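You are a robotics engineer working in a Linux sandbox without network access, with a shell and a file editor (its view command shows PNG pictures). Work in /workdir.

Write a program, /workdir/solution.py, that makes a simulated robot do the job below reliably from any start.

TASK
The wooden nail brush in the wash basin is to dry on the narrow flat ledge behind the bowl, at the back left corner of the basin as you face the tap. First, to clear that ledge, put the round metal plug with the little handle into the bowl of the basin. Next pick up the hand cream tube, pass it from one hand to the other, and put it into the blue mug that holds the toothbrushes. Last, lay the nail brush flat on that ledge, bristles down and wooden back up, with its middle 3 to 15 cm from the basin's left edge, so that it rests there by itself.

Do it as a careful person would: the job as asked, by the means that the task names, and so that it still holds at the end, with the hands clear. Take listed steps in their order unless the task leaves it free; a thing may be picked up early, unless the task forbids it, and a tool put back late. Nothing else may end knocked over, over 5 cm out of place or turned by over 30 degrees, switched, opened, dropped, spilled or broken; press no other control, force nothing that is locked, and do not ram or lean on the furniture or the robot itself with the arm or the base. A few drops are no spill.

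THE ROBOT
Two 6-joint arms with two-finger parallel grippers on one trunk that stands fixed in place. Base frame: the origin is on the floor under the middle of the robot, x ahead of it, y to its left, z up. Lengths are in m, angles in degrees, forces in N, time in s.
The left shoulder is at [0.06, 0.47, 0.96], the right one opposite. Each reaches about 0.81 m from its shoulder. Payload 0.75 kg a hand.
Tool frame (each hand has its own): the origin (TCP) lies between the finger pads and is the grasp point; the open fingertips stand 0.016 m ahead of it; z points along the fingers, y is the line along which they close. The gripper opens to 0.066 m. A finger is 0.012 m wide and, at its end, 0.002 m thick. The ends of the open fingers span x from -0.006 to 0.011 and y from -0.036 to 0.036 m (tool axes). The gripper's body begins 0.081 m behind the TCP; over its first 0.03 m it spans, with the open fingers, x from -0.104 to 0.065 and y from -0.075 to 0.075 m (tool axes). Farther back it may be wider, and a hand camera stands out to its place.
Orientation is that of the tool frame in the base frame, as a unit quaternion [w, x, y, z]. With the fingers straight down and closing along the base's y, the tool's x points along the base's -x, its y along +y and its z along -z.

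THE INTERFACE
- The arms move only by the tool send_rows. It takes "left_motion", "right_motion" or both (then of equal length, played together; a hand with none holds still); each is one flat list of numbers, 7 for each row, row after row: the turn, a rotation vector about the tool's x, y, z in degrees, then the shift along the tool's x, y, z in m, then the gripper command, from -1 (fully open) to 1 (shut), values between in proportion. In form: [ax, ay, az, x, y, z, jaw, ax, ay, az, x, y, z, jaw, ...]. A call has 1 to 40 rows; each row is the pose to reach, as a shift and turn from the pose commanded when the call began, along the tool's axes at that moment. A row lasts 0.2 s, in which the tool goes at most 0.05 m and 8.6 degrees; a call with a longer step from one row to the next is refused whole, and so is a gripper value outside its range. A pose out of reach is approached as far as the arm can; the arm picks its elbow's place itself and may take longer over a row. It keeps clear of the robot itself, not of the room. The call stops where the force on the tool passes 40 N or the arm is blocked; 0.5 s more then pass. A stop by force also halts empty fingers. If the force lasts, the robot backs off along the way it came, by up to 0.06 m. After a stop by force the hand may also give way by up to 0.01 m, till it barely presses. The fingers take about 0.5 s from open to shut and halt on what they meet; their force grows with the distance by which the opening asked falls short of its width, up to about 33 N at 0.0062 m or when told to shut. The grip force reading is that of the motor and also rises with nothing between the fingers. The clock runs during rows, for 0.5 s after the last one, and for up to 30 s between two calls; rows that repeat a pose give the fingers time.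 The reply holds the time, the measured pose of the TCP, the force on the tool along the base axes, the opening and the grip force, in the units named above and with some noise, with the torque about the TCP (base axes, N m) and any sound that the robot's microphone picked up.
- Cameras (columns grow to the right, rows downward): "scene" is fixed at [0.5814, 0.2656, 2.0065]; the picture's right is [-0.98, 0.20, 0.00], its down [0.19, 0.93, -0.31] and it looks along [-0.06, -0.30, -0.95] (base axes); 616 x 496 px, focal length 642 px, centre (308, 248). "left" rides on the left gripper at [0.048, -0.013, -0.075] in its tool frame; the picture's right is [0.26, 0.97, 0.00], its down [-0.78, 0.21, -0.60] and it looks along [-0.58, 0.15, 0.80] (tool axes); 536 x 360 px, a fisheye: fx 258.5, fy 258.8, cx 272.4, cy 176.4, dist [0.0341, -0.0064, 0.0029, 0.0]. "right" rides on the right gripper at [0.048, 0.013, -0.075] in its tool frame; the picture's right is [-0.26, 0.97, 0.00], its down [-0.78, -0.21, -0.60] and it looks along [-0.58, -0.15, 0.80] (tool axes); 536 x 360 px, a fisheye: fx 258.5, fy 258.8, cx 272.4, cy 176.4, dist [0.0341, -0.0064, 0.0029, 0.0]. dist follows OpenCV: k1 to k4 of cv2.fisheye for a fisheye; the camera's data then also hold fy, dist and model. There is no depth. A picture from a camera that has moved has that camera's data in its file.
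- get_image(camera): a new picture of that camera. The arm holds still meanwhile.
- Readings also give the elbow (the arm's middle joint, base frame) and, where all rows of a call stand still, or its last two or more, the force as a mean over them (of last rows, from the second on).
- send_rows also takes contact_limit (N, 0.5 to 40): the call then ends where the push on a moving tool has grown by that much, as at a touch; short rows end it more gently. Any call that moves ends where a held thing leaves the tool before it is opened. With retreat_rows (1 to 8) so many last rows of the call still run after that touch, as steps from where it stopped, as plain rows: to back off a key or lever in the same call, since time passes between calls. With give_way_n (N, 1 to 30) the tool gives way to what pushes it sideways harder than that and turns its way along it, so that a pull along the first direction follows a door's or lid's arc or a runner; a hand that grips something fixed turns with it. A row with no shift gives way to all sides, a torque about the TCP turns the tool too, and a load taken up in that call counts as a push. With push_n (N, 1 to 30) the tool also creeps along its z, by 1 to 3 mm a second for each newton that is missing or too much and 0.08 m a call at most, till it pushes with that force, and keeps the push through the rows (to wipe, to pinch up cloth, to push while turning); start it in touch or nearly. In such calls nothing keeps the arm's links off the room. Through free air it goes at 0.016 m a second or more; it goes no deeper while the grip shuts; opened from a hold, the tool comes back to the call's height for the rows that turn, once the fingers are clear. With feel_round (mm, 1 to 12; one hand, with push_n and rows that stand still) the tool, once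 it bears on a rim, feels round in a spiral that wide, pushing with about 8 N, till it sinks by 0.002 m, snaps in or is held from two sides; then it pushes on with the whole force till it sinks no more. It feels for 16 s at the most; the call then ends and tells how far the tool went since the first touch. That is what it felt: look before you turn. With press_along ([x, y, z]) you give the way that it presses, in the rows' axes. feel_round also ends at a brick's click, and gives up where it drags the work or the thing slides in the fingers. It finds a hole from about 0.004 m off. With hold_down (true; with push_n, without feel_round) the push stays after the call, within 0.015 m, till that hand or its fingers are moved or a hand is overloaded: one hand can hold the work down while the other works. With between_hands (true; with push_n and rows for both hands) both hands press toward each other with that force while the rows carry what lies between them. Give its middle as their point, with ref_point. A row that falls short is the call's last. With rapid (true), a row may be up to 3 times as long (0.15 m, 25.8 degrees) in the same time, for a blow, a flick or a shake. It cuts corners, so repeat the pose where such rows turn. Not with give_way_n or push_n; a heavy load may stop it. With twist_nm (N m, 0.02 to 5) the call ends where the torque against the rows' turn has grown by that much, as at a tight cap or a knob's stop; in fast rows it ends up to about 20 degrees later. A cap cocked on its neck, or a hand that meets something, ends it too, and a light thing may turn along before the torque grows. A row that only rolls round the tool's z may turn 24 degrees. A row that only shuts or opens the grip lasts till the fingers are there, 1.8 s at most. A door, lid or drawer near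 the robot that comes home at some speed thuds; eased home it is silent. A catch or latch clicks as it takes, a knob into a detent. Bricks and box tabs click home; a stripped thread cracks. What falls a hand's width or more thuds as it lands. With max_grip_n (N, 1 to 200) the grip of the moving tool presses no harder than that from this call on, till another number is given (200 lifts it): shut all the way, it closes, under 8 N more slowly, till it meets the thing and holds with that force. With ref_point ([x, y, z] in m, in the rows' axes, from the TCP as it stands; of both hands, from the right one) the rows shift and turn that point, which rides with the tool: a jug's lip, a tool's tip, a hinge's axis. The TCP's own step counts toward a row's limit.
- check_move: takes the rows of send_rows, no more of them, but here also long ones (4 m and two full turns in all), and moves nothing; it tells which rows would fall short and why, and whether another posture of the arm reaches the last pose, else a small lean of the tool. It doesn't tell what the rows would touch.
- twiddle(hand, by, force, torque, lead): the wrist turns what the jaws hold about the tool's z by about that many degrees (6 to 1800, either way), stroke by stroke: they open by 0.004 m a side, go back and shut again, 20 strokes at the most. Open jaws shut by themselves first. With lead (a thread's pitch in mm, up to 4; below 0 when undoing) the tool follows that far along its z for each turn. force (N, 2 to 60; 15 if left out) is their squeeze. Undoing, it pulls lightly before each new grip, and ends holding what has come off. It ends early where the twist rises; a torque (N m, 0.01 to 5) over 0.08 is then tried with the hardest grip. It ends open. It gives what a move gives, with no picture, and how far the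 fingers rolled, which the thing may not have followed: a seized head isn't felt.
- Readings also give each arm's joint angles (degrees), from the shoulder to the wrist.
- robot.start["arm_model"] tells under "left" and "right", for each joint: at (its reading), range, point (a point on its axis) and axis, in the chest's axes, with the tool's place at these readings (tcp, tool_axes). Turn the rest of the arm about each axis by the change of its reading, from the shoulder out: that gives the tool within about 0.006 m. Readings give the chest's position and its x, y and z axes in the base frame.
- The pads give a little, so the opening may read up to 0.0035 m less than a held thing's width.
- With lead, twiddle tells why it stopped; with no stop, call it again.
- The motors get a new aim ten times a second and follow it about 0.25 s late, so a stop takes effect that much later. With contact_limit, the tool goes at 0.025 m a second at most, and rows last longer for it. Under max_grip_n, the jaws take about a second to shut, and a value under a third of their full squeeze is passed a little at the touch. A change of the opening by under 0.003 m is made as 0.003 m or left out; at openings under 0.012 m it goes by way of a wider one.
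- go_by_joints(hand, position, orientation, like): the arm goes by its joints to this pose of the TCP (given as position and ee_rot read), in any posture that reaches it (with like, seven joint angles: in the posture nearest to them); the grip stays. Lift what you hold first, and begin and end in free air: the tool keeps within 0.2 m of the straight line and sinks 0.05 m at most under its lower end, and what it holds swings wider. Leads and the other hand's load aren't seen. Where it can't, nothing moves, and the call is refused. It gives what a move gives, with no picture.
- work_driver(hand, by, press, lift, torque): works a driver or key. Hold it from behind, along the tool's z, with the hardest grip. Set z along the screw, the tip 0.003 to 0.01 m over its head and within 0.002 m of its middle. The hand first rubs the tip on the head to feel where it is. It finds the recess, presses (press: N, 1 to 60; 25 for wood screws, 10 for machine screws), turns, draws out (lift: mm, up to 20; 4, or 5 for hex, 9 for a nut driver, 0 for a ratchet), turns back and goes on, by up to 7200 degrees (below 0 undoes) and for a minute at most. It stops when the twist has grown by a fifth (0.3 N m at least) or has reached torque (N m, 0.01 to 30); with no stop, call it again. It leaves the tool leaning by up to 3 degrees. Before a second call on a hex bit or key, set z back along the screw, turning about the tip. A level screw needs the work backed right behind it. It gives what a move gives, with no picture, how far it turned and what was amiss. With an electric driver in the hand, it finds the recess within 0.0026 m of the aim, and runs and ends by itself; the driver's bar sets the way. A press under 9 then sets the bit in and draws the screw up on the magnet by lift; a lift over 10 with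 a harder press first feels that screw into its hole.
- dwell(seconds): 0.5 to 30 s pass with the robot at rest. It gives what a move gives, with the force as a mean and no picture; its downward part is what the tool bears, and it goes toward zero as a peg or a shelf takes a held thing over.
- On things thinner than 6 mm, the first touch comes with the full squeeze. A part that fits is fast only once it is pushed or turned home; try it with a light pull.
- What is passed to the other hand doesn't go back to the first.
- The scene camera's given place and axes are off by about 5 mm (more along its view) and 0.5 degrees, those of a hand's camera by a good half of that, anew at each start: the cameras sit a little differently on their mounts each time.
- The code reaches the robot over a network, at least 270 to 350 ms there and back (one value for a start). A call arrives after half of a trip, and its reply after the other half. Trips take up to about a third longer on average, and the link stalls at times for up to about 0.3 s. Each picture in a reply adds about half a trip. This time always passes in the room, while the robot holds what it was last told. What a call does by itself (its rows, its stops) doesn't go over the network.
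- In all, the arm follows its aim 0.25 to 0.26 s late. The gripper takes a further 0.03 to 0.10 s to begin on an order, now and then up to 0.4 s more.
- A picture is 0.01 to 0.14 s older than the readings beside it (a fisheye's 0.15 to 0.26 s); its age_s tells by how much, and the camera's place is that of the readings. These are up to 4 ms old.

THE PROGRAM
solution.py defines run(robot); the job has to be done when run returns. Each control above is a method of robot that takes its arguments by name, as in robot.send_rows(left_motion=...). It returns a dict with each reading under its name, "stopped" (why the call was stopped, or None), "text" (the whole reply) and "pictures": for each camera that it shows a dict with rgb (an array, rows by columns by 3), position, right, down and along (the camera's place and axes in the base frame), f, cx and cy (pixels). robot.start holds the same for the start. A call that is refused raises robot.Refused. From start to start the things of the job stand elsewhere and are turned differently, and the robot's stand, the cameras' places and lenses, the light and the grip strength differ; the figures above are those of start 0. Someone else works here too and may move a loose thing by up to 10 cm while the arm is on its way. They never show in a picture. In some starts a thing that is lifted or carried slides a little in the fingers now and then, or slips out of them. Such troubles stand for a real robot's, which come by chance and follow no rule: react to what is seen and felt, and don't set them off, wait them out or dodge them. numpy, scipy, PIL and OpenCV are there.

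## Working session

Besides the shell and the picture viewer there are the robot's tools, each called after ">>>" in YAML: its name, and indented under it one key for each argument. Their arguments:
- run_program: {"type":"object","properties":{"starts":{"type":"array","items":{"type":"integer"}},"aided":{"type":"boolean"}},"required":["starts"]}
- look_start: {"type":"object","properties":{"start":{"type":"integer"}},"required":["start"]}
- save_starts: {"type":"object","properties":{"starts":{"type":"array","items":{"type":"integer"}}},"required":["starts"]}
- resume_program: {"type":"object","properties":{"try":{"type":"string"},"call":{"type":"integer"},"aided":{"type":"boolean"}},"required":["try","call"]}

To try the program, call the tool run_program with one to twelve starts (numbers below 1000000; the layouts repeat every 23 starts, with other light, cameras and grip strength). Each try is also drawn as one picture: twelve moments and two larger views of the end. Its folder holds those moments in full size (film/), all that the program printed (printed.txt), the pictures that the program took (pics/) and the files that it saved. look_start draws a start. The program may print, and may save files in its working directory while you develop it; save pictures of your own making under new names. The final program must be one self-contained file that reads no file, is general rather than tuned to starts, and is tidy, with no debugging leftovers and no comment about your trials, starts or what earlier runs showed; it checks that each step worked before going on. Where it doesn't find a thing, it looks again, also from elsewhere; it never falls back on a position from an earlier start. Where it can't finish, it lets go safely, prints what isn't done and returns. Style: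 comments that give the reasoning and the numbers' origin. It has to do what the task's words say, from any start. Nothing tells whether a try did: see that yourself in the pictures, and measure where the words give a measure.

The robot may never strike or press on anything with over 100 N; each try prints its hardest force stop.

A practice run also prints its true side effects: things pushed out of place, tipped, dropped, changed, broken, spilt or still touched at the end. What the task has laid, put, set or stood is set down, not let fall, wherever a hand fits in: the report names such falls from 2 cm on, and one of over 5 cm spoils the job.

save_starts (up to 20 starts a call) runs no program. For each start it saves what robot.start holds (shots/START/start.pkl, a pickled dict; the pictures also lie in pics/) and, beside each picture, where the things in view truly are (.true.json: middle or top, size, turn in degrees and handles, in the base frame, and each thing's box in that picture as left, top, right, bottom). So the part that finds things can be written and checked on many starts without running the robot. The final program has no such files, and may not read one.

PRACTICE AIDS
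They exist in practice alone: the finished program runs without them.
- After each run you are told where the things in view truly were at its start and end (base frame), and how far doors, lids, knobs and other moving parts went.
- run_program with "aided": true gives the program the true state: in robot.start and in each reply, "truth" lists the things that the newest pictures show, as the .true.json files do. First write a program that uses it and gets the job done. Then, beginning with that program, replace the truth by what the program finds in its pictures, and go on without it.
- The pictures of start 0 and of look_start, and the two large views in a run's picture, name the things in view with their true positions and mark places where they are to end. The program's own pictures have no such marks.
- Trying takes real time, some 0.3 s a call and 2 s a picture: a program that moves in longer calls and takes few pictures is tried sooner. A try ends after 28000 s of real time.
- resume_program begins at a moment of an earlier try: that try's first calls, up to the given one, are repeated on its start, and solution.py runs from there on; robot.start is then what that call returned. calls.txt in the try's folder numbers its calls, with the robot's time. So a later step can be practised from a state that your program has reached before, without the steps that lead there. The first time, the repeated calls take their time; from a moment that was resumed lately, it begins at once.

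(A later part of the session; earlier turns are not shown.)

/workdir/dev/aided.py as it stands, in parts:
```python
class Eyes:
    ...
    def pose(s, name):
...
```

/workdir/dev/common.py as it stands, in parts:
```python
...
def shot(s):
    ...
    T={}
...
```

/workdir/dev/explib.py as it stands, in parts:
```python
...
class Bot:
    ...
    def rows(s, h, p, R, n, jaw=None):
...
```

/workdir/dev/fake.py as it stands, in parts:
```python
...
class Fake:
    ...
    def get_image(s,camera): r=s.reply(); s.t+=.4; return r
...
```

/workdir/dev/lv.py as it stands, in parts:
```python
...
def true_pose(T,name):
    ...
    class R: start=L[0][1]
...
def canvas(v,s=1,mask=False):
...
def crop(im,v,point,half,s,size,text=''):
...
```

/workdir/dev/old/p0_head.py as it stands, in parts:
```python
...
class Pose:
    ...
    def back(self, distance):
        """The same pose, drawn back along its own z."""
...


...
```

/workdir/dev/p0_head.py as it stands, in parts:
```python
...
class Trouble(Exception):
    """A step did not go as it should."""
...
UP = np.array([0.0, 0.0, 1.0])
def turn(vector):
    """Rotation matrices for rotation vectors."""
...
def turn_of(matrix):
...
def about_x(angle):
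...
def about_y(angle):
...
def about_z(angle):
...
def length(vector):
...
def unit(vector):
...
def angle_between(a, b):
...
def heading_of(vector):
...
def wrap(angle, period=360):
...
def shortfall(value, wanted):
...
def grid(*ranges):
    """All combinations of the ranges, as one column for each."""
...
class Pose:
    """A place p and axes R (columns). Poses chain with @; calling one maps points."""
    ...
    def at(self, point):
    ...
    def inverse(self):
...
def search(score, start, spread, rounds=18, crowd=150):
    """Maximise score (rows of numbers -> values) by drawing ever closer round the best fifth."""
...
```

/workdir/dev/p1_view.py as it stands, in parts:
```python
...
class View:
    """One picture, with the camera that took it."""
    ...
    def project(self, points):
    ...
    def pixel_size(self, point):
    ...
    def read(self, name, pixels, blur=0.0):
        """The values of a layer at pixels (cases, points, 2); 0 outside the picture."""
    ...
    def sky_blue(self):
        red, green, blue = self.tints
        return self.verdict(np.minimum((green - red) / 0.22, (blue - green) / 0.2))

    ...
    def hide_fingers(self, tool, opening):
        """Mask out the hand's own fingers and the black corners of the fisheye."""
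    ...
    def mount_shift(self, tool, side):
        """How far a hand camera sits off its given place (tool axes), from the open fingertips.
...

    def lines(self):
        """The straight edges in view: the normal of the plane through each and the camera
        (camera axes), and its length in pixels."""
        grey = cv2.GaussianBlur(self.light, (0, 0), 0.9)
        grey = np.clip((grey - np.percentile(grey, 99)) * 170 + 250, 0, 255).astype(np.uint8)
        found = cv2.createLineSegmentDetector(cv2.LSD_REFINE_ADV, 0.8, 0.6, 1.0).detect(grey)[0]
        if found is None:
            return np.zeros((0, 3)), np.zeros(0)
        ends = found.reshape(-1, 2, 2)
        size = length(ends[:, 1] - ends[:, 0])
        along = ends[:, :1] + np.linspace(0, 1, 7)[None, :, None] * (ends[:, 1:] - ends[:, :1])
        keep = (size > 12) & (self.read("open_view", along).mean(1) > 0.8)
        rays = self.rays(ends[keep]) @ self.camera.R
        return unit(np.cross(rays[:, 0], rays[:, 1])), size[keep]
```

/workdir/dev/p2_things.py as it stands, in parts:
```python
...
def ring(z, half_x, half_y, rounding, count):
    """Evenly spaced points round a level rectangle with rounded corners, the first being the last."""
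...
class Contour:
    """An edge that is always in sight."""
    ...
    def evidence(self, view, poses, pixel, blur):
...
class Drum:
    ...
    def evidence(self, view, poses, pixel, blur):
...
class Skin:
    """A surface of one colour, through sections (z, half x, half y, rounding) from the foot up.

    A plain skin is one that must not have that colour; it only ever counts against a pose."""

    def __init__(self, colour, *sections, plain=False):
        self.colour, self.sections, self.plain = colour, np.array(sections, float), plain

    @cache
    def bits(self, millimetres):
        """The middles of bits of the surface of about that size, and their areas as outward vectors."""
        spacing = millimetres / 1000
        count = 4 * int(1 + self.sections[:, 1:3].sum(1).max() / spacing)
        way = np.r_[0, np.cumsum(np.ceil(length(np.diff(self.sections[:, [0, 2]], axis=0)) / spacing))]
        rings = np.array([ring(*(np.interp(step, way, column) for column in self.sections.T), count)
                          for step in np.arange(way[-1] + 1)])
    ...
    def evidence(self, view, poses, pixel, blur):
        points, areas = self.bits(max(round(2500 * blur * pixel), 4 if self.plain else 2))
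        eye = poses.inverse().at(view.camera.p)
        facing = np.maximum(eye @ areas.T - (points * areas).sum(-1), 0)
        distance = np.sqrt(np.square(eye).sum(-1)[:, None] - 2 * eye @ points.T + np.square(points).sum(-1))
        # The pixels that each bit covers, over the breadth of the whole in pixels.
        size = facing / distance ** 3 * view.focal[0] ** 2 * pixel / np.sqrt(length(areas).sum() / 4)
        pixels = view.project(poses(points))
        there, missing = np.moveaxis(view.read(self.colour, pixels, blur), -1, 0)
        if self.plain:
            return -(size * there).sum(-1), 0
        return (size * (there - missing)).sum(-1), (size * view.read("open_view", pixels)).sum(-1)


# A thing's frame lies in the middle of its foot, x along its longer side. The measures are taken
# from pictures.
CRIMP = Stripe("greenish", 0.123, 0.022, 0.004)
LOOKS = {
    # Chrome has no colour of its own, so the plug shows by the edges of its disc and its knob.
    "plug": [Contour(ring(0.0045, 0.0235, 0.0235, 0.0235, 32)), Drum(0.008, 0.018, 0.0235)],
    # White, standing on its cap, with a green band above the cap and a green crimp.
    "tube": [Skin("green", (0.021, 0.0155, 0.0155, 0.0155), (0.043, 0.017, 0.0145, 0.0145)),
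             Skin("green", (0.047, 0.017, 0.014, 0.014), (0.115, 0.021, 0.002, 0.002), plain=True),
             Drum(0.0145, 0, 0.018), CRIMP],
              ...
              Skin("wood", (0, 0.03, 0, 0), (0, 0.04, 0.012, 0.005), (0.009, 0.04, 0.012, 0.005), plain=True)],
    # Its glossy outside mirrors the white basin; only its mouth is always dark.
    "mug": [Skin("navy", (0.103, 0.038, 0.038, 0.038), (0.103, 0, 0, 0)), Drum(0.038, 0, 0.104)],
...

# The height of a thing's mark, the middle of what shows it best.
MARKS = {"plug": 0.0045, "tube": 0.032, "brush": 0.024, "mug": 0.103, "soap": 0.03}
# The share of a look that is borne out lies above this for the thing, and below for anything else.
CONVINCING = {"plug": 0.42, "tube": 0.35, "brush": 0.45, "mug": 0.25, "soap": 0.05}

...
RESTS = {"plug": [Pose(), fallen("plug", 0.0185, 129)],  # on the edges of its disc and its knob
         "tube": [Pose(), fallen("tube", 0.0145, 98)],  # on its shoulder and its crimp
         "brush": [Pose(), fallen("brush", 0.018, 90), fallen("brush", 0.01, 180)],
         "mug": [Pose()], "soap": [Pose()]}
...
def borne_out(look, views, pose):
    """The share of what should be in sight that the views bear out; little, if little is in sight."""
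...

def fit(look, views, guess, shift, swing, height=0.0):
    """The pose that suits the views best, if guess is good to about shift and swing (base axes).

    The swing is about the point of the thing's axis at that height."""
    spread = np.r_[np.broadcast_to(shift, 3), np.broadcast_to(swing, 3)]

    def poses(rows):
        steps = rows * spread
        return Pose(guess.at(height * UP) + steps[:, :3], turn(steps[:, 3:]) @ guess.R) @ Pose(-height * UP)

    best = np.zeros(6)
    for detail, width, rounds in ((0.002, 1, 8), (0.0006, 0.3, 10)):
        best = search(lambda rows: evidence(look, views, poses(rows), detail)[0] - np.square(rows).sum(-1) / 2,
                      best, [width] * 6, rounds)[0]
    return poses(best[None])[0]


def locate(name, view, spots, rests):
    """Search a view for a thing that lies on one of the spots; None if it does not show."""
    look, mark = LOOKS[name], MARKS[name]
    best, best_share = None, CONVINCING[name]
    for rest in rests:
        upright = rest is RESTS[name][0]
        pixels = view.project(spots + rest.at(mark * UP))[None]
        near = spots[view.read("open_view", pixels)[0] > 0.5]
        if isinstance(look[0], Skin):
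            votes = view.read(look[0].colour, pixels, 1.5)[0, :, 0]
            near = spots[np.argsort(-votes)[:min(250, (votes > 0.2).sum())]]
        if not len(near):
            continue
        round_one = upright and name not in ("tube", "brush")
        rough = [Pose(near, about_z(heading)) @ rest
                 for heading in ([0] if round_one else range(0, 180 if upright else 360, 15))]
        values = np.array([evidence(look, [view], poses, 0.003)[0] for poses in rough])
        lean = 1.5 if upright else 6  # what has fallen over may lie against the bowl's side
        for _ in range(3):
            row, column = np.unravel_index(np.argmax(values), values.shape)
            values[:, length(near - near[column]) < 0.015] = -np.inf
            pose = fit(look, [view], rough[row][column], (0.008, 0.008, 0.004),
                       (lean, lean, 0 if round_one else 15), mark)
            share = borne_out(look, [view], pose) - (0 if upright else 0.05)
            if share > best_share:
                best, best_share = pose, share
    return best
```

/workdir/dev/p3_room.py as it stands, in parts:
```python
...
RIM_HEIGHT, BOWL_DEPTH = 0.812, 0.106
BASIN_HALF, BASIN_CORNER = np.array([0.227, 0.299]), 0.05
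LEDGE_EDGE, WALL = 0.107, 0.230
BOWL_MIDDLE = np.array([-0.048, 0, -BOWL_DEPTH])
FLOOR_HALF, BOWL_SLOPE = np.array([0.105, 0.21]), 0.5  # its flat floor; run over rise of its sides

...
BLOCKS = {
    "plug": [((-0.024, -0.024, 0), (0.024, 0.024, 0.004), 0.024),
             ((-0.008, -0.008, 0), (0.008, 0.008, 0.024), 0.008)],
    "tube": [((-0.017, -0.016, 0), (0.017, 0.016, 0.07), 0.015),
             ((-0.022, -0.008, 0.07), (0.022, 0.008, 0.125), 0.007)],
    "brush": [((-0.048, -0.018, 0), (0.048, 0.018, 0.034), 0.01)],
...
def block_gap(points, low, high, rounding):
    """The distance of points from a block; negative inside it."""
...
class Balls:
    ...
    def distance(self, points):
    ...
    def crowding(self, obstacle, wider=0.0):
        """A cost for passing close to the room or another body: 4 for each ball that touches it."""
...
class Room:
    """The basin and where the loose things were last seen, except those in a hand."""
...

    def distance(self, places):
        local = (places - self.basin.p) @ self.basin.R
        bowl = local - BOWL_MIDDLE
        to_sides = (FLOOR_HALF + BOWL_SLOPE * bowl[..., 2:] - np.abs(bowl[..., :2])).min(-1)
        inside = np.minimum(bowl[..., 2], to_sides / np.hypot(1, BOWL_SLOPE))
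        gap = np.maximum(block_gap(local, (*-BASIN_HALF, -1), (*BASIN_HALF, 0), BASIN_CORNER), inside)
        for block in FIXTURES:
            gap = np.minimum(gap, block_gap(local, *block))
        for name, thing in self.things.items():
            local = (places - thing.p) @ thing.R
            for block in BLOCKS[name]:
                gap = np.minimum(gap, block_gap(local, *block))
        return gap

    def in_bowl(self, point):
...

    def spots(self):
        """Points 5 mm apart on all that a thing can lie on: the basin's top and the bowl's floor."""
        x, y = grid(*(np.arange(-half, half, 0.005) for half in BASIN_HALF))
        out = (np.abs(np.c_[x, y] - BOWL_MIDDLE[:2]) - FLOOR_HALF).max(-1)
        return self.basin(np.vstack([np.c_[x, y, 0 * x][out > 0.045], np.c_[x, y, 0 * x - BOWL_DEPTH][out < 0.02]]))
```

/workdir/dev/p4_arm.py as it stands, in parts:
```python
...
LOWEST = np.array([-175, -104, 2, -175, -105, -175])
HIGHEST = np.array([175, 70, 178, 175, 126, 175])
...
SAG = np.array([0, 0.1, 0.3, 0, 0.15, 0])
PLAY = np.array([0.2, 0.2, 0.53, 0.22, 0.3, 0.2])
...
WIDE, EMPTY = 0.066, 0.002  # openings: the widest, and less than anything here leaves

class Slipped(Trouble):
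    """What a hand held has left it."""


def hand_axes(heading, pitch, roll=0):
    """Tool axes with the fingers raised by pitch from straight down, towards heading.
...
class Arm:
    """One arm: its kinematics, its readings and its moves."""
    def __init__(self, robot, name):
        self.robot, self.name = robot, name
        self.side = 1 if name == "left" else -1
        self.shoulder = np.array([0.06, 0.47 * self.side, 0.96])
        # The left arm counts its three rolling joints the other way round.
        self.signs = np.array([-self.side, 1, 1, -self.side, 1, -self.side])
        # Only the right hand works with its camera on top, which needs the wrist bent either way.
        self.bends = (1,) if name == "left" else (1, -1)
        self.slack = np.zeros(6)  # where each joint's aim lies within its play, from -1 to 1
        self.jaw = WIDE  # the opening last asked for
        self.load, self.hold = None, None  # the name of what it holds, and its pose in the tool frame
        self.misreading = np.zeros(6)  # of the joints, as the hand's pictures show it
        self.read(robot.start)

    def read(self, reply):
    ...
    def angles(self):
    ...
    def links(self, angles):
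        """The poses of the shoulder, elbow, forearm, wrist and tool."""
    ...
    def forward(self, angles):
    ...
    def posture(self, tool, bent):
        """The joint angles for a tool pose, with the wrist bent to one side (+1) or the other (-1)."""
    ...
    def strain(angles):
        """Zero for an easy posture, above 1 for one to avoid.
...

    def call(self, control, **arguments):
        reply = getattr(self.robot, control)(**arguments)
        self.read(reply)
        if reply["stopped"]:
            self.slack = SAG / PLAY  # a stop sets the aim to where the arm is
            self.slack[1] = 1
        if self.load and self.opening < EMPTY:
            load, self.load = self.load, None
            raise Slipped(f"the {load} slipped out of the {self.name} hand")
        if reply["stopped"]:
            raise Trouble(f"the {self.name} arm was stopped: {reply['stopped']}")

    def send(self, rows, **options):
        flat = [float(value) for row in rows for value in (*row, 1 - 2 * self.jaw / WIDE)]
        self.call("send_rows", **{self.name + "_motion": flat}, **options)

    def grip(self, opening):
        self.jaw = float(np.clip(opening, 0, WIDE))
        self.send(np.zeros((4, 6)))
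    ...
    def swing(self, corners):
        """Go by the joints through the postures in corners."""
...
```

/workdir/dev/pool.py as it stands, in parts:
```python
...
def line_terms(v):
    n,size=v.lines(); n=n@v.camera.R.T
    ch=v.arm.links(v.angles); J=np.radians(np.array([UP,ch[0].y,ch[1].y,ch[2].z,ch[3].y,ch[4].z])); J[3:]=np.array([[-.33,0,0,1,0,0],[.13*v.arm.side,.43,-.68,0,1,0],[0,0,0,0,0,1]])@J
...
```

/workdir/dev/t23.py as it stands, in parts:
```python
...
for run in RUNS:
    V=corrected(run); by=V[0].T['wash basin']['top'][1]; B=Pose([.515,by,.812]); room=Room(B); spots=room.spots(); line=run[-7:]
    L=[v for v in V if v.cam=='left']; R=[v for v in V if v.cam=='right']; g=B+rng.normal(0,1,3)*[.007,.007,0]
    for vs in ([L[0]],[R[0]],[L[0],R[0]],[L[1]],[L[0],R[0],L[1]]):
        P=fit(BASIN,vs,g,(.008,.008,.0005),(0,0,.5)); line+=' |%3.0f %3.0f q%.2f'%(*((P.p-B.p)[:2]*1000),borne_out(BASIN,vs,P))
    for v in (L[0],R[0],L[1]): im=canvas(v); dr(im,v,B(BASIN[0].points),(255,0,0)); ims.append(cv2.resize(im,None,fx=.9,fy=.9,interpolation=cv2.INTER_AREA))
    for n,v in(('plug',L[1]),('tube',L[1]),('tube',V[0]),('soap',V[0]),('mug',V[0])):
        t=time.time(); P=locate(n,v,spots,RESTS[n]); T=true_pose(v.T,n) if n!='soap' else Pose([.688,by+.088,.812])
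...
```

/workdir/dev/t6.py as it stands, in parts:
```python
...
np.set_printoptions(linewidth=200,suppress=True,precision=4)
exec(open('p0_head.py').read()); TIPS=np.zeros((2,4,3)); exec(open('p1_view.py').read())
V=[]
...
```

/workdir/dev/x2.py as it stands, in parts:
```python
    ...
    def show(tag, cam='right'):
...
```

View /tmp/b.png

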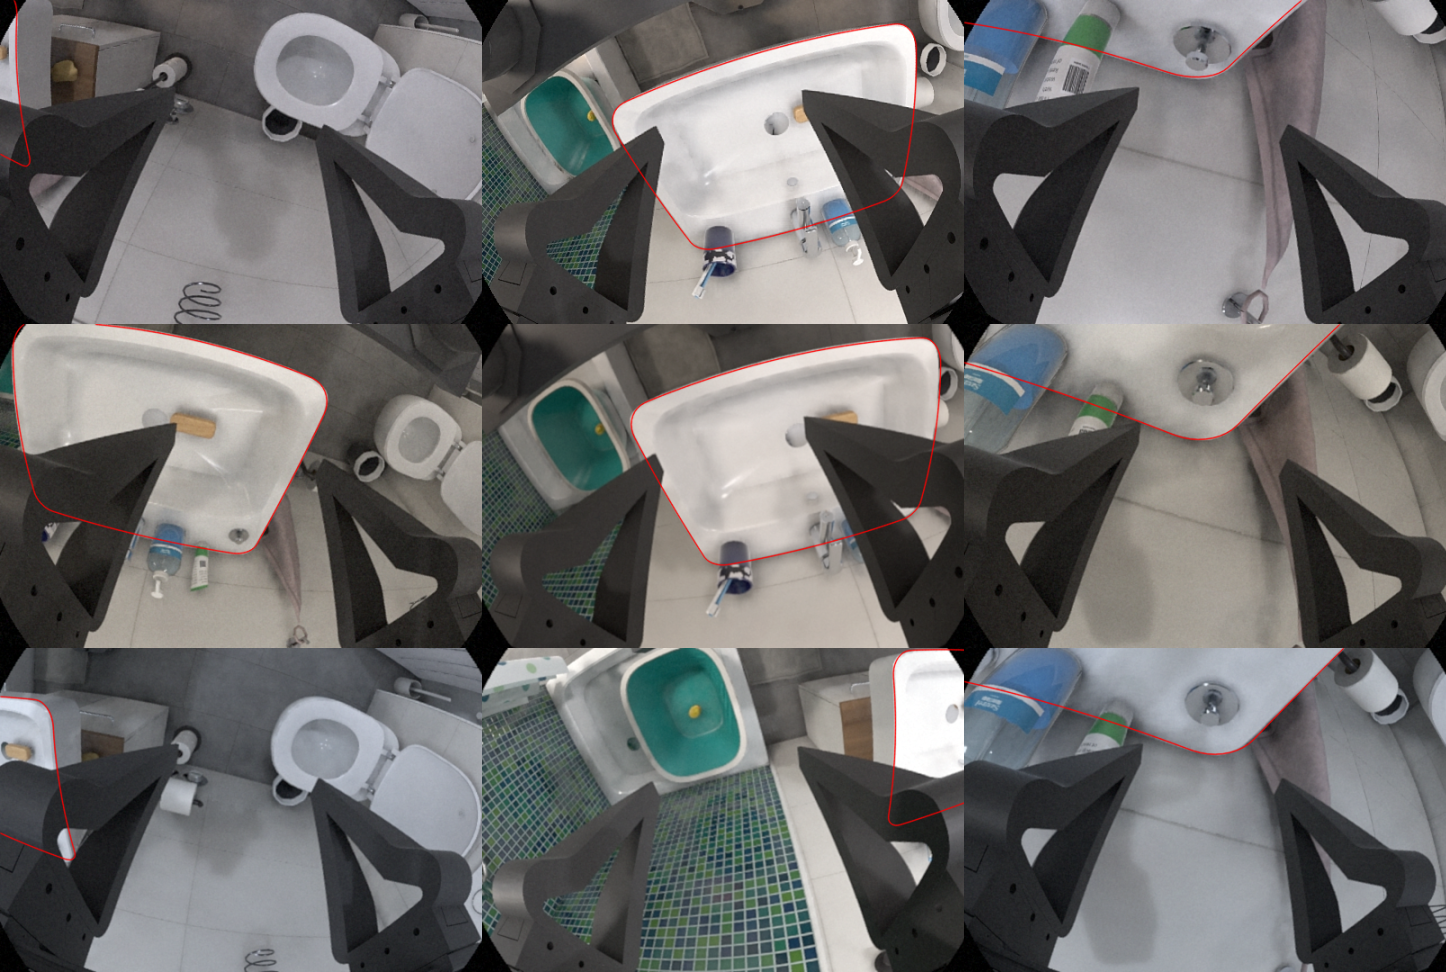

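```bash
cd /workdir/dev; cp p5_job.py old/p5_job_ctx2.py; python - <<'E'
s=open('p1_view.py').read()
s=s.replace("np.minimum((green - red) / 0.22, (blue - green) / 0.2))","np.min([(green - red) / 0.22, (blue - green) / 0.2, (green + 1.5) / 0.6], 0))")
old=s[s.index('    def lines(self)'):]
new='''    def lines(self):
        """The straight edges in view: the normal of the plane through each and the camera, and its
        length in pixels."""
        grey = cv2.GaussianBlur(self.light, (0, 0), 0.9)
        grey = np.clip((grey - np.percentile(grey, 99)) * 170 + 250, 0, 255).astype(np.uint8)
        found = cv2.createLineSegmentDetector(cv2.LSD_REFINE_ADV, 0.8, 0.6, 1.0).detect(grey)[0]
        if found is None:
            return np.zeros((0, 3)), np.zeros(0)
        ends = found.reshape(-1, 2, 2)
        size = length(ends[:, 1] - ends[:, 0])
        along = ends[:, :1] + np.linspace(0, 1, 7)[None, :, None] * (ends[:, 1:] - ends[:, :1])
        keep = (size > 12) & (self.read("open_view", along).mean(1) > 0.8)
        rays = self.rays(ends[keep])
        return unit(np.cross(rays[:, 0], rays[:, 1])), size[keep]
'''
s=s.replace(old,new); open('p1_view.py','w').write(s)
s=open('pool.py').read().replace("; n=n@v.camera.R.T",""); open('pool.py','w').write(s)
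s=open('p2_things.py').read()
s=s.replace('''    best, best_share = None, CONVINCING[name]
''','''    spots = spots[view.pixel_size(spots) < 0.0024]  # farther off, a thing is too few pixels
    best, best_share = None, CONVINCING[name]
''').replace('''    for rest in rests:
        upright''','''    for rest in rests if len(spots) else []:
        upright''')
s=s.replace("for _ in range(3):\n            row","for _ in range(4):\n            row")
s=s.replace('''            share = borne_out(look, [view], pose) - (0 if upright else 0.05)
''','''            share = borne_out(look, [view], pose) - (0 if upright else 0.1)
            if name == "plug":  # seen edge on, a disc would pass for any straight edge
                share *= min(abs(pose.z @ unit(view.camera.p - pose.p)) / 0.45, 1)
''')
open('p2_things.py','w').write(s)
s=open('p3_room.py').read()
old=s[s.index('    def spots(self)'):]
new='''    def spots(self):
        """Free points 5 mm apart on all that a thing can lie on: the basin's top and the bowl's floor."""
        x, y = grid(*(np.arange(-half, half, 0.005) for half in BASIN_HALF))
        out = (np.abs(np.c_[x, y] - BOWL_MIDDLE[:2]) - FLOOR_HALF).max(-1)
        spots = self.basin(np.vstack([np.c_[x, y, 0 * x][out > 0.045], np.c_[x, y, 0 * x - BOWL_DEPTH][out < 0.02]]))
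        return spots[self.distance(spots + 0.03 * UP) > -0.002]
'''
s=s.replace(old,new); open('p3_room.py','w').write(s)
s=open('t23.py').read()
s=s.replace("room=Room(B); spots","room=Room(B); room.things['mug']=true_pose(V[0].T,'mug'); spots").replace(",('mug',V[0])",",('plug',V[0]),('plug',L[-1])").replace("for vs in ([L[0]],[R[0]],[L[0],R[0]],[L[1]],[L[0],R[0],L[1]])","for vs in ()")
open('t23.py','w').write(s)
E
python t23.py
```

```text
_start0 | plug 2 t2 q0.58 1s | tube 6 t1 q0.70 2s | tube none 0s | soap 12 t1 q0.11 1s | plug 8 t1 q0.67 3s | plug none 1s
_start1 | plug 4 t0 q0.62 1s | tube 10 t1 q0.67 2s | tube none 0s | soap 4 t0 q0.10 1s | plug 11 t1 q0.71 3s | plug none 1s
start11 | plug 7 t2 q0.63 1s | tube 5 t1 q0.67 2s | tube none 0s | soap 17 t0 q0.16 1s | plug 14 t1 q0.76 3s | plug 4 t0 q0.74 1s
start16 | plug 3 t3 q0.64 1s | tube 2 t1 q0.76 2s | tube none 2s | soap 7 t0 q0.33 2s | plug 7 t1 q0.76 3s | plug none 1s
_start1 | plug 3 t3 q0.52 1s | tube 8 t1 q0.59 2s | tube none 0s | soap 4 t0 q0.10 1s | plug 11 t1 q0.71 3s | plug none 1s
start10 | plug 3 t2 q0.59 1s | tube 4 t0 q0.76 2s | tube none 0s | soap none 1s | plug 7 t0 q0.75 2s | plug none 1s
start11 | plug 4 t2 q0.68 1s | tube 3 t1 q0.64 2s | tube none 0s | soap 17 t0 q0.16 1s | plug 14 t1 q0.76 3s | plug none 1s
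start14 | plug 4 t3 q0.62 1s | tube 5 t3 q0.82 2s | tube none 0s | soap 19 t0 q0.31 1s | plug 12 t0 q0.66 3s | plug none 1s
start17 | plug 7 t1 q0.53 1s | tube 2 t2 q0.80 2s | tube 17 t1 q0.51 2s | soap 28 t0 q0.50 1s | plug 15 t1 q0.82 3s | plug none 1s
_start2 | plug 6 t2 q0.58 1s | tube 3 t1 q0.64 2s | tube none 0s | soap 9 t0 q0.07 1s | plug 9 t1 q0.67 3s | plug none 1s
start21 | plug 12 t2 q0.51 1s | tube 12 t1 q0.71 2s | tube none 0s | soap none 1s | plug 8 t1 q0.64 3s | plug none 1s
_start3 | plug 1 t3 q0.68 1s | tube 6 t2 q0.64 2s | tube none 0s | soap 12 t0 q0.23 1s | plug 2 t0 q0.82 3s | plug none 1s
_start5 | plug 15 t2 q0.56 1s | tube 4 t0 q0.66 2s | tube none 0s | soap none 0s | plug none 0s | plug none 1s
_start9 | plug 5 t3 q0.61 1s | tube 4 t5 q0.82 2s | tube none 0s | soap 24 t0 q0.24 1s | plug 20 t1 q0.78 3s | plug none 1s
```

```bash
cd /workdir/dev; grep -n "0.0024\|sky_blue" p*.py; cat > t24.py <<'E'
from lv import *
ims=[]
for s in (5,10,21,2,0,17,28,37):
    d,T=shot(s); v=View(d['pictures']['scene']); by=T['wash basin']['top'][1]; c=np.array([.688,by+.088,.85]); L=v.sky_blue
    ims+=[crop(canvas(v),v,c,.09,1,190,'%d px%.1f'%(s,v.pixel_size(c)*1000)),crop((np.dstack([L[...,1]*.5,L[...,0],L[...,0]])*255).astype(np.uint8),v,c,.09,1,190)]
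sheet(ims,8,'/tmp/a.png')
print(max(View(shot(s)[0]['pictures']['scene']).pixel_size(np.array([.46,0,.7])) for s in range(40)))
E
python t24.py
```

```text
p1_view.py:111:    def sky_blue(self):
p2_things.py:127:    "soap": [Skin("sky_blue", (0.005, 0.021, 0.03, 0.02), (0.05, 0.021, 0.03, 0.02), (0.05, 0, 0.01, 0))]}
p2_things.py:184:    spots = spots[view.pixel_size(spots) < 0.0024]  # farther off, a thing is too few pixels
0.0035956582229368793
```

View /tmp/a.png

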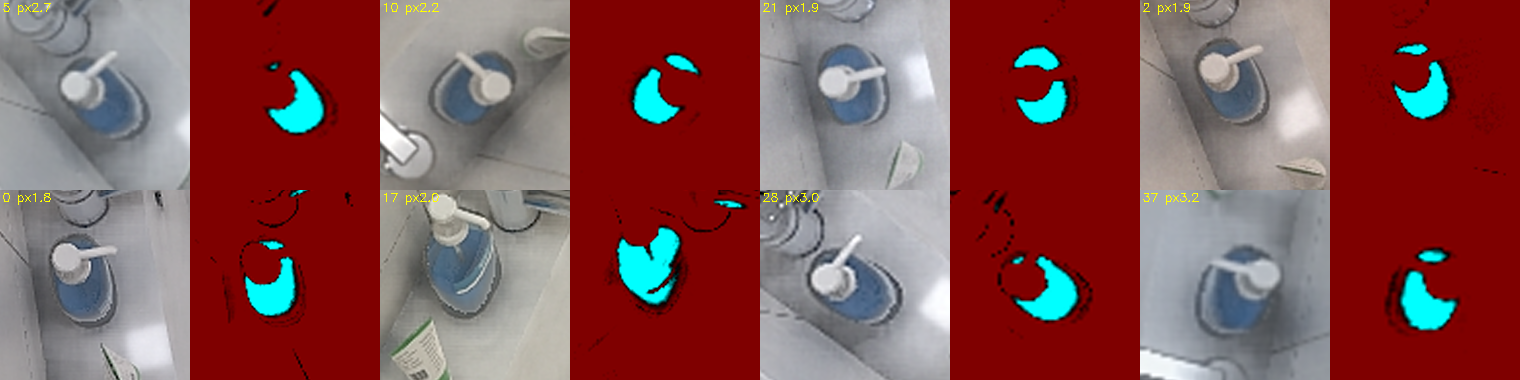

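```bash
cd /workdir/dev; python - <<'E'
s=open('p2_things.py').read()
s=s.replace('''    A plain skin is one that must not have that colour; it only ever counts against a pose."""

    def __init__(self, colour, *sections, plain=False):
        self.colour, self.sections, self.plain = colour, np.array(sections, float), plain
''','''    counts tells what a pixel counts that has the colour, and one that lacks it."""

    def __init__(self, colour, *sections, counts=(1, -1)):
        self.colour, self.sections, self.counts = colour, np.array(sections, float), counts
''')
s=s.replace("4 if self.plain else 2))","4 if self.counts == WITHOUT else 2))")
old=s[s.index("        there, missing = np.moveaxis"):s.index("# A thing's frame lies")]
s=s.replace(old,'''        votes = view.read(self.colour, pixels, blur) @ self.counts
        return (size * votes).sum(-1), (size * view.read("open_view", pixels)).sum(-1) * max(self.counts[0], 0)


WITHOUT, PARTLY_HIDDEN = (-1, 0), (1, -0.3)

''').replace("plain=True","counts=WITHOUT")
s=s.replace('''    "soap": [Skin("sky_blue", (0.005, 0.021, 0.03, 0.02), (0.05, 0.021, 0.03, 0.02), (0.05, 0, 0.01, 0))]}''','''    # The liquid in the dispenser, under its white pump.
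    "soap": [Skin("sky_blue", (0.005, 0.021, 0.03, 0.02), (0.05, 0.021, 0.03, 0.02), (0.05, 0, 0.01, 0),
                  counts=PARTLY_HIDDEN)]}
BASIN_LOOK = [Contour(ring(-0.003, *BASIN_HALF, BASIN_CORNER, 240))]  # its edge is rounded off''')
s=s.replace('"soap": 0.05}','"soap": 0.15}')
s=s.replace("    spots = spots[view.pixel_size(spots) < 0.0024]  # farther off, a thing is too few pixels\n","    if view.fisheye is not None:\n        spots = spots[length(spots - view.camera.p) < 0.6]  # farther off, a thing is too few pixels\n")
old=s[s.index("def fit("):s.index("    best = np.zeros(6)")]
s=s.replace(old,'''def fit(look, views, guess, shift, swing, height=0.0, axes=np.eye(3)):
    """The pose that suits the views best, if guess is good to about shift and swing along some axes.

    The swing is about the point of the thing's axis at that height."""
    def poses(rows):
        place = guess.at(height * UP) + (rows[:, :3] * shift) @ axes.T
        return Pose(place, turn((rows[:, 3:] * swing) @ axes.T) @ guess.R) @ Pose(-height * UP)

''')
old=s[s.index("def locate("):]
s=s.replace(old,'''def lies_upright(thing):
    return angle_between(thing.z, UP) < 20


def refit(name, view, guess):
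    """The pose of a thing that lies near guess, and how well the view bears it out."""
    upright = lies_upright(guess)
    lean = 1.5 if upright else 6  # what has fallen over may lie against the bowl's side
    spin = 0 if upright and name in ROUND else 15
    thing = fit(LOOKS[name], [view], guess, (0.008, 0.008, 0.004), (lean, lean, spin), MARKS[name])
    return thing, borne_out(LOOKS[name], [view], thing)


def locate(name, view, spots):
    """Search a view for a thing that lies on one of the spots; None if it does not show."""
    look = LOOKS[name]
    best, best_share = None, CONVINCING[name]
    for rest in RESTS[name]:
        upright = lies_upright(rest)
        pixels = view.project(spots + rest.at(MARKS[name] * UP))[None]
        promise = view.read("open_view", pixels)[0]
        if view.fisheye is not None:
            promise *= length(spots - view.camera.p) < 0.6  # farther off, a thing is too few pixels
        if isinstance(look[0], Skin):
            promise *= view.read(look[0].colour, pixels, 1.5)[0, :, 0]
            promise[np.argsort(-promise)[250:]] = 0
        near = spots[promise > 0.2]
        if not len(near):
            continue
        headings = range(0, 360, 15) if not upright else [0] if name in ROUND else range(0, 180, 15)
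        rough = [Pose(near, about_z(heading)) @ rest for heading in headings]
        values = np.array([evidence(look, [view], poses, 0.003)[0] for poses in rough])
        for _ in range(4):
            row, column = np.unravel_index(np.argmax(values), values.shape)
            values[:, length(near - near[column]) < 0.015] = -np.inf
            thing, share = refit(name, view, rough[row][column])
            share -= 0 if upright else 0.1  # upright is the likelier
            if name == "plug":  # seen edge on, a disc would pass for any straight edge
                share *= min(abs(thing.z @ unit(view.camera.p - thing.p)) / 0.45, 1)
            if share > best_share:
                best, best_share = thing, share
    return best


def locate_basin(view):
    """Search the scene camera's view for a basin that stands before the robot."""
    x, y = grid(np.arange(0.42, 0.61, 0.005), np.arange(-0.25, 0.3, 0.005))
    rough = [Pose(np.c_[x, y, 0 * x + RIM_HEIGHT], about_z(yaw)) for yaw in (-4, -2, 0, 2, 4)]
    values = np.array([evidence(BASIN_LOOK, [view], poses, 0.004)[0] for poses in rough])
    row, column = np.unravel_index(np.argmax(values), values.shape)
    basin = fit(BASIN_LOOK, [view], rough[row][column], (0.01, 0.01, 0), (0, 0, 1.5))
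    if borne_out(BASIN_LOOK, [view], basin) < 0.45:
        raise Trouble("the basin does not show")
    return basin
''')
s=s.replace("# The height of a thing's mark",'ROUND = ("plug", "mug", "soap")  # their turn about the upright does not matter\n# The height of a thing\'s mark')
s=s.replace("# A thing's frame lies in the middle of its foot, x along its longer side. The measures are taken\n# from pictures.\n","")
open('p2_things.py','w').write(s)
import os
os.rename('p3_room.py','tmp'); os.rename('p2_things.py','p3_things.py'); os.rename('tmp','p2_room.py')

s=open('p4_arm.py').read()
s=s.replace('''        self.misreading = np.zeros(6)  # of the joints, as the hand's pictures show it
''','''        self.misreading = np.zeros(6)  # of the joints, as the hand's pictures show it
        self.other = None  # the other arm
''')
old=s[s.index("    def call(self"):s.index("    def send(self")]
s=s.replace(old,'''    def call(self, control, **arguments):
        try:
            reply = getattr(self.robot, control)(**arguments)
        except self.robot.Refused as refusal:
            raise Trouble(f"a move of the {self.name} arm was refused: {refusal}")
        if reply["stopped"]:
            self.slack = SAG / PLAY  # a stop sets the aim to where the arm is
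            self.slack[1] = 1
        for arm in (self, self.other):
            arm.read(reply)
        for arm in (self, self.other):
            if arm.load and arm.opening < EMPTY:
                load, arm.load = arm.load, None
                raise Trouble(f"the {load} slipped out of the {arm.name} hand")
        if reply["stopped"]:
            raise Trouble(f"the {self.name} arm was stopped: {reply['stopped']}")

''')
s=s.replace('''class Slipped(Trouble):
    """What a hand held has left it."""


''','')
s+='''

# ---------------------------------------------------------------- cameras

class HandCamera:
    """An arm's camera. Its pictures also show how it sits on its mount and how the arm misreads."""

    def __init__(self, arm, room):
        self.arm, self.room = arm, room
        self.mount_shift, self.mount_seen = np.zeros(3), 0.45  # less is no proof of a shift
        # The wrist's three joints read some degrees wrong. Measured against things at known places,
        # the first three joints then read wrong so as to make up for part of that.
        self.ways_to_misread = np.array([[-0.33, 0, 0, 1, 0, 0],
                                         [0.13 * arm.side, 0.43, -0.68, 0, 1, 0],
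                                         [0, 0, 0, 0, 0, 1]])
        self.lines = []
        self.look(arm.robot.start)

    def look(self, reply=None):
        arm = self.arm
        view = View((reply or arm.robot.get_image(camera=arm.name))["pictures"][arm.name])
        as_read = arm.forward(arm.reading)
        if arm.opening > WIDE - 0.001:
            shift, seen = view.mount_shift(as_read, arm.side)
            if seen > self.mount_seen:
                self.mount_shift, self.mount_seen = shift, seen
        view.camera += as_read.R @ self.mount_shift
        view.hide_fingers(as_read, arm.opening)
        self.square_up(view)
        view.camera = arm.tool @ as_read.inverse() @ view.camera
        return view

    def square_up(self, view):
        """Find the misreading that best squares all straight edges seen so far with the room.

        Tiles, walls and cupboards run along the basin's axes. The plane through such an edge and
        the camera holds one of these axes, so its normal has no share along that one."""
        normals, sizes = view.lines()
        chain = self.arm.links(self.arm.reading)
        joints = np.array([UP, chain[0].y, chain[1].y, chain[2].z, chain[3].y, chain[4].z])
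        change = np.cross(np.radians(self.ways_to_misread @ joints), normals[:, None])
        self.lines.append((normals @ self.room.basin.R, change @ self.room.basin.R, sizes))
        normals, change, sizes = (np.concatenate(column) for column in zip(*self.lines))
        weights = np.minimum(sizes / 30, 2) / np.sqrt(len(self.lines))
        best = np.zeros(3)
        for leeway, spread, crowd in ((0.017, 3, 150), (0.008, 0.75, 60)):
            def agreement(rows):
                miss = np.abs(normals + np.tensordot(rows, change, (1, 1))).min(-1)
                closeness = np.exp(-np.square(miss / np.hypot(leeway, 0.7 / sizes)) / 2)
                return closeness @ weights - np.square(rows / 3).sum(-1) / 2

            best = search(agreement, best, [spread] * 3, rounds=7, crowd=crowd)[0]
        self.arm.misreading = best @ self.ways_to_misread
'''
open('p4_arm.py','w').write(s)
E
cat > p5_job.py <<'E'


# ---------------------------------------------------------------- planning and moving

PAD_MIDDLE = 0.003  # the pads lie this far along the tool's x
LOOK_FROM = 0.11  # from here a thing shows whole between the fingers


def grasps(height, headings, pitches, roll, depth=0.0):
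    """Tool poses in a thing's frame that have its axis at this height between the pads."""
    inset = np.multiply.outer(depth, UP) + [PAD_MIDDLE, 0, 0]
    return Pose(height * UP, hand_axes(headings, pitches, roll)) @ Pose(-inset)


def drawn_back(tool, distance):
    return tool + -distance * tool.z


class Worker:
    """Two arms that look for things, take them and set them down without touching anything else."""

    def __init__(self, robot):
        self.robot = robot
        self.left, self.right = Arm(robot, "left"), Arm(robot, "right")
        self.left.other, self.right.other = self.right, self.left
        self.room = Room(locate_basin(View(robot.start["pictures"]["scene"])))
        self.cameras = {arm: HandCamera(arm, self.room) for arm in (self.left, self.right)}
        self.scene_shift = np.zeros(3)

    # ------------------------------------------------------------ getting about

    def costs(self, arm, way, opening=None, load=True):
        """How awkward each of many options is, and the posture in which it begins.

        way lists the tool poses that an option passes; each of them holds all options."""
        best, first = np.full(len(way[0].p), np.inf), np.zeros((len(way[0].p), 6))
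        for bent in arm.bends:
            postures = np.array([arm.posture(tools, bent) for tools in way])
            cost = arm.strain(postures).max(0)
            usable = cost < 4
            cost[~usable] += OUT_OF_REACH
            if usable.any():
                cost[usable] += arm.balls(postures[:, usable], opening, load).crowding(self.room).max(0)
            # Without this, the hand might roll right round to reach the same pose.
            cost += np.abs(postures[0] - arm.angles)[:, 3:].sum(-1) / (300 if len(arm.bends) > 1 else 1000)
            better = cost < best
            best[better], first[better] = cost[better], postures[0, better]
        return best, first

    def travel(self, arm, posture):
        """Go to a posture by the clearest of a few routes."""
        def raised(angles, lift):
            return arm.posture(arm.forward(angles) + lift, np.sign(angles[4]))

        lifts = [(0, 0, 0), (0, 0, 0.06), (-0.07, 0, 0.02), (-0.07, 0, 0.12)]
        routes = [[arm.angles, raised(arm.angles, first), raised(posture, last), posture]
                  for first in lifts for last in lifts]
        other = arm.other.balls(arm.other.angles)

        def cost(route):
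            way = np.vstack([np.linspace(a, b, 12) for a, b in zip(route, route[1:])])
            balls = arm.balls(way)
            steps = length(np.diff(balls.places, axis=0)).mean(-1)
            close = balls.crowding(self.room, 0.015) + balls.crowding(other, 0.015)
            beyond = shortfall(np.minimum(way - LOWEST, HIGHEST - way), 3).sum(-1) + shortfall(way[:, 2], 38)
            return steps @ (1 + (close + beyond)[1:])

        route = min(routes, key=cost)
        arm.swing([b for a, b in zip(route, route[1:]) if np.abs(b - a).max() > 0.5])

    def travel_to(self, arm, tool):
        self.travel(arm, self.costs(arm, [tool[None]])[1][0])

    def park(self, arm):
        """Wait beside the basin's front, out of the other hand's and the scene camera's way."""
        if arm is self.left:
            place = Pose([0.36, 0.42, 1.03], hand_axes(-40, 35))
        else:
            place = Pose([0.33, -0.29, 1.06], hand_axes(85, 60, 180))
        if length(place.p - arm.tool.p) > 0.03:
            self.travel_to(arm, place)

    # ------------------------------------------------------------ looking

    def overview(self, reply=None):
        view = View((reply or self.robot.get_image(camera="scene"))["pictures"]["scene"])
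        view.camera += self.scene_shift
        return view

    def look(self, arm):
        return self.cameras[arm].look()

    def face(self, arm, point, distance=0.33, dip=40, heading=None):
        """Turn the open hand's camera on a point, looking down by about dip."""
        # Ten degrees off the tool's z, the camera sees past the fingertips.
        camera = np.array([0.048, -0.013 * arm.side, -0.075])
        sight = unit(np.array([-0.18, 0.08 * arm.side, 1]))
        headings, pitches = grid(np.arange(-180, 180, 10), np.arange(20, 86, 5))
        axes = hand_axes(headings, pitches, 0 if arm is self.left else 180)
        tools = Pose(point, axes) @ Pose(-camera - distance * sight)
        cost, postures = self.costs(arm, [tools], WIDE)
        cost += ((90 - angle_between(axes @ sight, -UP) - dip) / 10) ** 2
        if heading is not None:
            cost += (wrap(headings - heading) / 30) ** 2
        rays = point - np.multiply.outer(np.linspace(0.07, distance, 14), axes @ sight)
        cost += (shortfall(self.room.distance(rays).min(0), 0.025) / 0.012) ** 2
        cost += arm.balls(postures, WIDE).crowding(arm.other.balls(arm.other.angles), 0.04)
        arm.jaw = WIDE
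        self.travel(arm, postures[np.argmin(cost)])

    def lookouts(self):
        """Views of the basin: from above, then through the free hands from one place after another."""
        yield self.overview()
        left, right = self.left, self.right
        for arm, point, dip, heading in ((left, LEFT_LEDGE, 40, -10), (left, BOWL_MIDDLE + [0, 0.06, 0], 55, -40),
                                         (right, BOWL_MIDDLE - [0, 0.06, 0], 65, 40), (right, RIGHT_LEDGE, 45, 10),
                                         (left, LEFT_LEDGE, 50, -60), (left, BOWL_MIDDLE, 45, -90)):
            if not arm.load:
                if not arm.other.load:
                    self.park(arm.other)
                self.face(arm, self.room.basin.at(point), dip=dip, heading=heading)
                yield self.look(arm)

    def spot_anew(self, name, view, within=np.inf):
        """Search a view for a thing, so far round where it last was, and note where it is."""
        spots = self.room.spots(name)
        if name in self.room.things:
            spots = spots[length((spots - self.room.things[name].p)[:, :2]) < within]
        thing = locate(name, view, spots)
        if thing is not None:
            self.room.things[name] = thing
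        return thing is not None

    def seek(self, name):
        if not any(self.spot_anew(name, view) for view in self.lookouts()):
            raise Trouble(f"the {name} is nowhere to be seen")

    def follow(self, name, view):
        """Bring a thing's pose up to date; False if the view does not show it."""
        thing, share = refit(name, view, self.room.things[name])
        if share < CONVINCING[name]:
            return self.spot_anew(name, view, within=0.13)  # someone may move it by 0.1
        self.room.things[name] = thing
        return True

    def watch(self, arm, name):
        view = self.look(arm)
        if not self.follow(name, view):
            raise Trouble(f"the {name} is no longer where it was")
        if name == "plug" and "tube" in self.room.things:
            self.follow("tube", view)  # it stands right beside the hand's way, and tips easily
        return self.room.things[name]

    def survey(self):
        """Find everything. The scene camera's place is off by up to 2 cm, too much for fingertips
        that work near the wall, so the left hand's camera tells where the basin really is."""
        self.park(self.right)
        self.face(self.left, self.room.basin.at(LEFT_LEDGE), heading=-20)
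        close = self.look(self.left)
        basin = fit(BASIN_LOOK, [close], self.room.basin, (0.008, 0.008, 0), 0)
        if borne_out(BASIN_LOOK, [close], basin) > 0.4:
            self.scene_shift += basin.p - self.room.basin.p
            self.room.basin = basin
        above = self.overview(self.robot.start)
        for name in LOOKS:
            # From above, the tube's band is all but hidden.
            views = (close, above) if name == "tube" else (above, close)
            if not any(self.spot_anew(name, view) for view in views):
                self.seek(name)

    def check_hold(self, arm, views=None):
        """Measure how the load lies in the hand. It can slide and swing, but only between the pads."""
        name = arm.load
        views = views or [self.look(arm)]
        pads = arm.hold.inverse().p[2]
        thing = fit(LOOKS[name], views, arm.tool @ arm.hold, (0.006, 0.002, 0.006), (3, 9, 3), pads, arm.tool.R)
        if borne_out(LOOKS[name], views, thing) > 0.7 * CONVINCING[name]:  # the fingers hide part of it
            arm.hold = arm.tool.inverse() @ thing

    # ------------------------------------------------------------ taking and setting down

    def chooser(self, arm, options, opening, dislike=0.0):
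        """A choice among grasps (in the thing's frame) that sticks to the last one where it can."""
        def choose(thing, last):
            tools = thing @ options
            way = [drawn_back(tools, distance) for distance in (LOOK_FROM, 0.04, 0)]
            cost = self.costs(arm, way, opening)[0] + dislike
            if last is not None:
                cost = cost + np.minimum(length(turn_of(tools.R @ last.R.T)) / 3, 4)
            if cost.min() > OUT_OF_REACH:
                raise Trouble(f"the {arm.name} hand cannot get at it")
            return tools[np.argmin(cost)]
        return choose

    def close_in(self, arm, name, watch, choose, opening):
        """Bring the open hand round a thing, looking anew at every step, as it may be moved meanwhile."""
        first = self.room.things[name]
        goal = choose(first, None)
        arm.jaw = WIDE
        self.travel_to(arm, drawn_back(goal, LOOK_FROM))
        leeway = np.array([0.003, 0.002, 0.004])  # the pads must meet the thing together
        for _ in range(14):
            thing = watch(arm, name)
            if abs(angle_between(thing.z, UP) - angle_between(first.z, UP)) > 30:
                raise Trouble(f"the {name} does not lie as it seemed to")
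            goal = choose(thing, goal)
            miss = goal.inverse().at(arm.tool.p)
            behind, aside = -miss[2], np.hypot(*miss[:2])
            if aside > 0.025 or length(turn_of(goal.R @ arm.tool.R.T)) > 12:
                arm.move(drawn_back(arm.tool, max(LOOK_FROM - behind, 0)))
                arm.jaw = WIDE
                self.travel_to(arm, drawn_back(goal, LOOK_FROM))
                continue
            if (np.abs(miss) < leeway).all():
                return thing
            if behind < 0.01:
                leeway += 0.001  # the joints' friction may not let it get any nearer
            if aside > 0.004 + 0.2 * behind and behind > 0.01:
                distance = behind
            else:
                distance = 0.05 if behind > 0.08 else 0.025 if behind > 0.04 else 0
            arm.jaw = opening
            arm.move(drawn_back(goal, distance), pace=0.01 if distance else 0.004,
                     within=0.002 + 0.08 * distance if distance else None)
        raise Trouble(f"the {arm.name} hand did not get round the {name}")

    def take(self, arm, name, choose, opening, widths, watch=None):
        """Grip a thing, which is between widths thick where it is gripped."""
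        thing = self.close_in(arm, name, watch or self.watch, choose, opening)
        hold = arm.tool.inverse() @ thing
        arm.grip(0)
        if not widths[0] < arm.opening < widths[1]:
            shut = arm.opening
            arm.grip(opening)
            raise Trouble(f"the {arm.name} hand shut to {shut:.3f} m, which is not the {name}")
        del self.room.things[name]
        # Shutting has drawn the thing's axis to the middle between the pads.
        between = hold.p - hold.z * (hold.p @ hold.z)
        arm.load, arm.hold = name, hold + [0, -between[1], 0]

    def pick_up(self, arm, name, options, opening, widths, dislike=0.0):
        self.park(arm.other)
        self.take(arm, name, self.chooser(arm, options, opening, dislike), opening, widths)
        arm.move(arm.tool + 0.025 * UP, pace=0.008)
        self.check_hold(arm)

    def later_costs(self, arm, options, spots, dislike, opening):
        """For each grasp, how awkward it will be to set the thing down on the best of the spots."""
        return np.array([(self.costs(arm, [spots @ grasp], opening)[0] + dislike).min() for grasp in options])

    def set_down(self, arm, spots, dislike, opening):
        """Lower the load onto the best of some spots, let go and draw the hand back."""
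        name = arm.load
        for _ in range(3):
            planned = arm.hold
            cost, postures = self.costs(arm, [spots @ planned.inverse()], opening)
            best = np.argmin(cost + dislike)
            if cost[best] > OUT_OF_REACH:
                raise Trouble(f"the {arm.name} hand cannot set the {name} down as it holds it")
            spot = spots[best]
            self.travel(arm, arm.posture((spot + 0.035 * UP) @ planned.inverse(), np.sign(postures[best, 4])))
            self.check_hold(arm)
            if length(turn_of(arm.hold.R @ planned.R.T)) < 8:  # else it has swung on the way
                break
        arm.move((spot + 0.012 * UP) @ arm.hold.inverse(), pace=0.008, within=0.004)
        arm.move(spot @ arm.hold.inverse(), pace=0.004, within=0.003)
        self.let_go(arm, opening)
        self.room.things[name] = spot
        arm.move(drawn_back(arm.tool, LOOK_FROM) + 0.01 * UP, pace=0.01)

    @staticmethod
    def let_go(arm, opening):
        arm.load = None
        arm.grip(opening)

    def draw_clear(self, arm):
        """Get an empty hand out from wherever it was stopped."""
        fingers = arm.tool([[0, side * arm.opening / 2, 0] for side in (-1, 1)])
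        near = min(self.room.distance(fingers).min(), arm.other.balls(arm.other.angles).distance(fingers).min())
        if near < 0.04:
            arm.move(drawn_back(arm.tool, 0.08) + 0.01 * UP, pace=0.008)
        self.park(arm)


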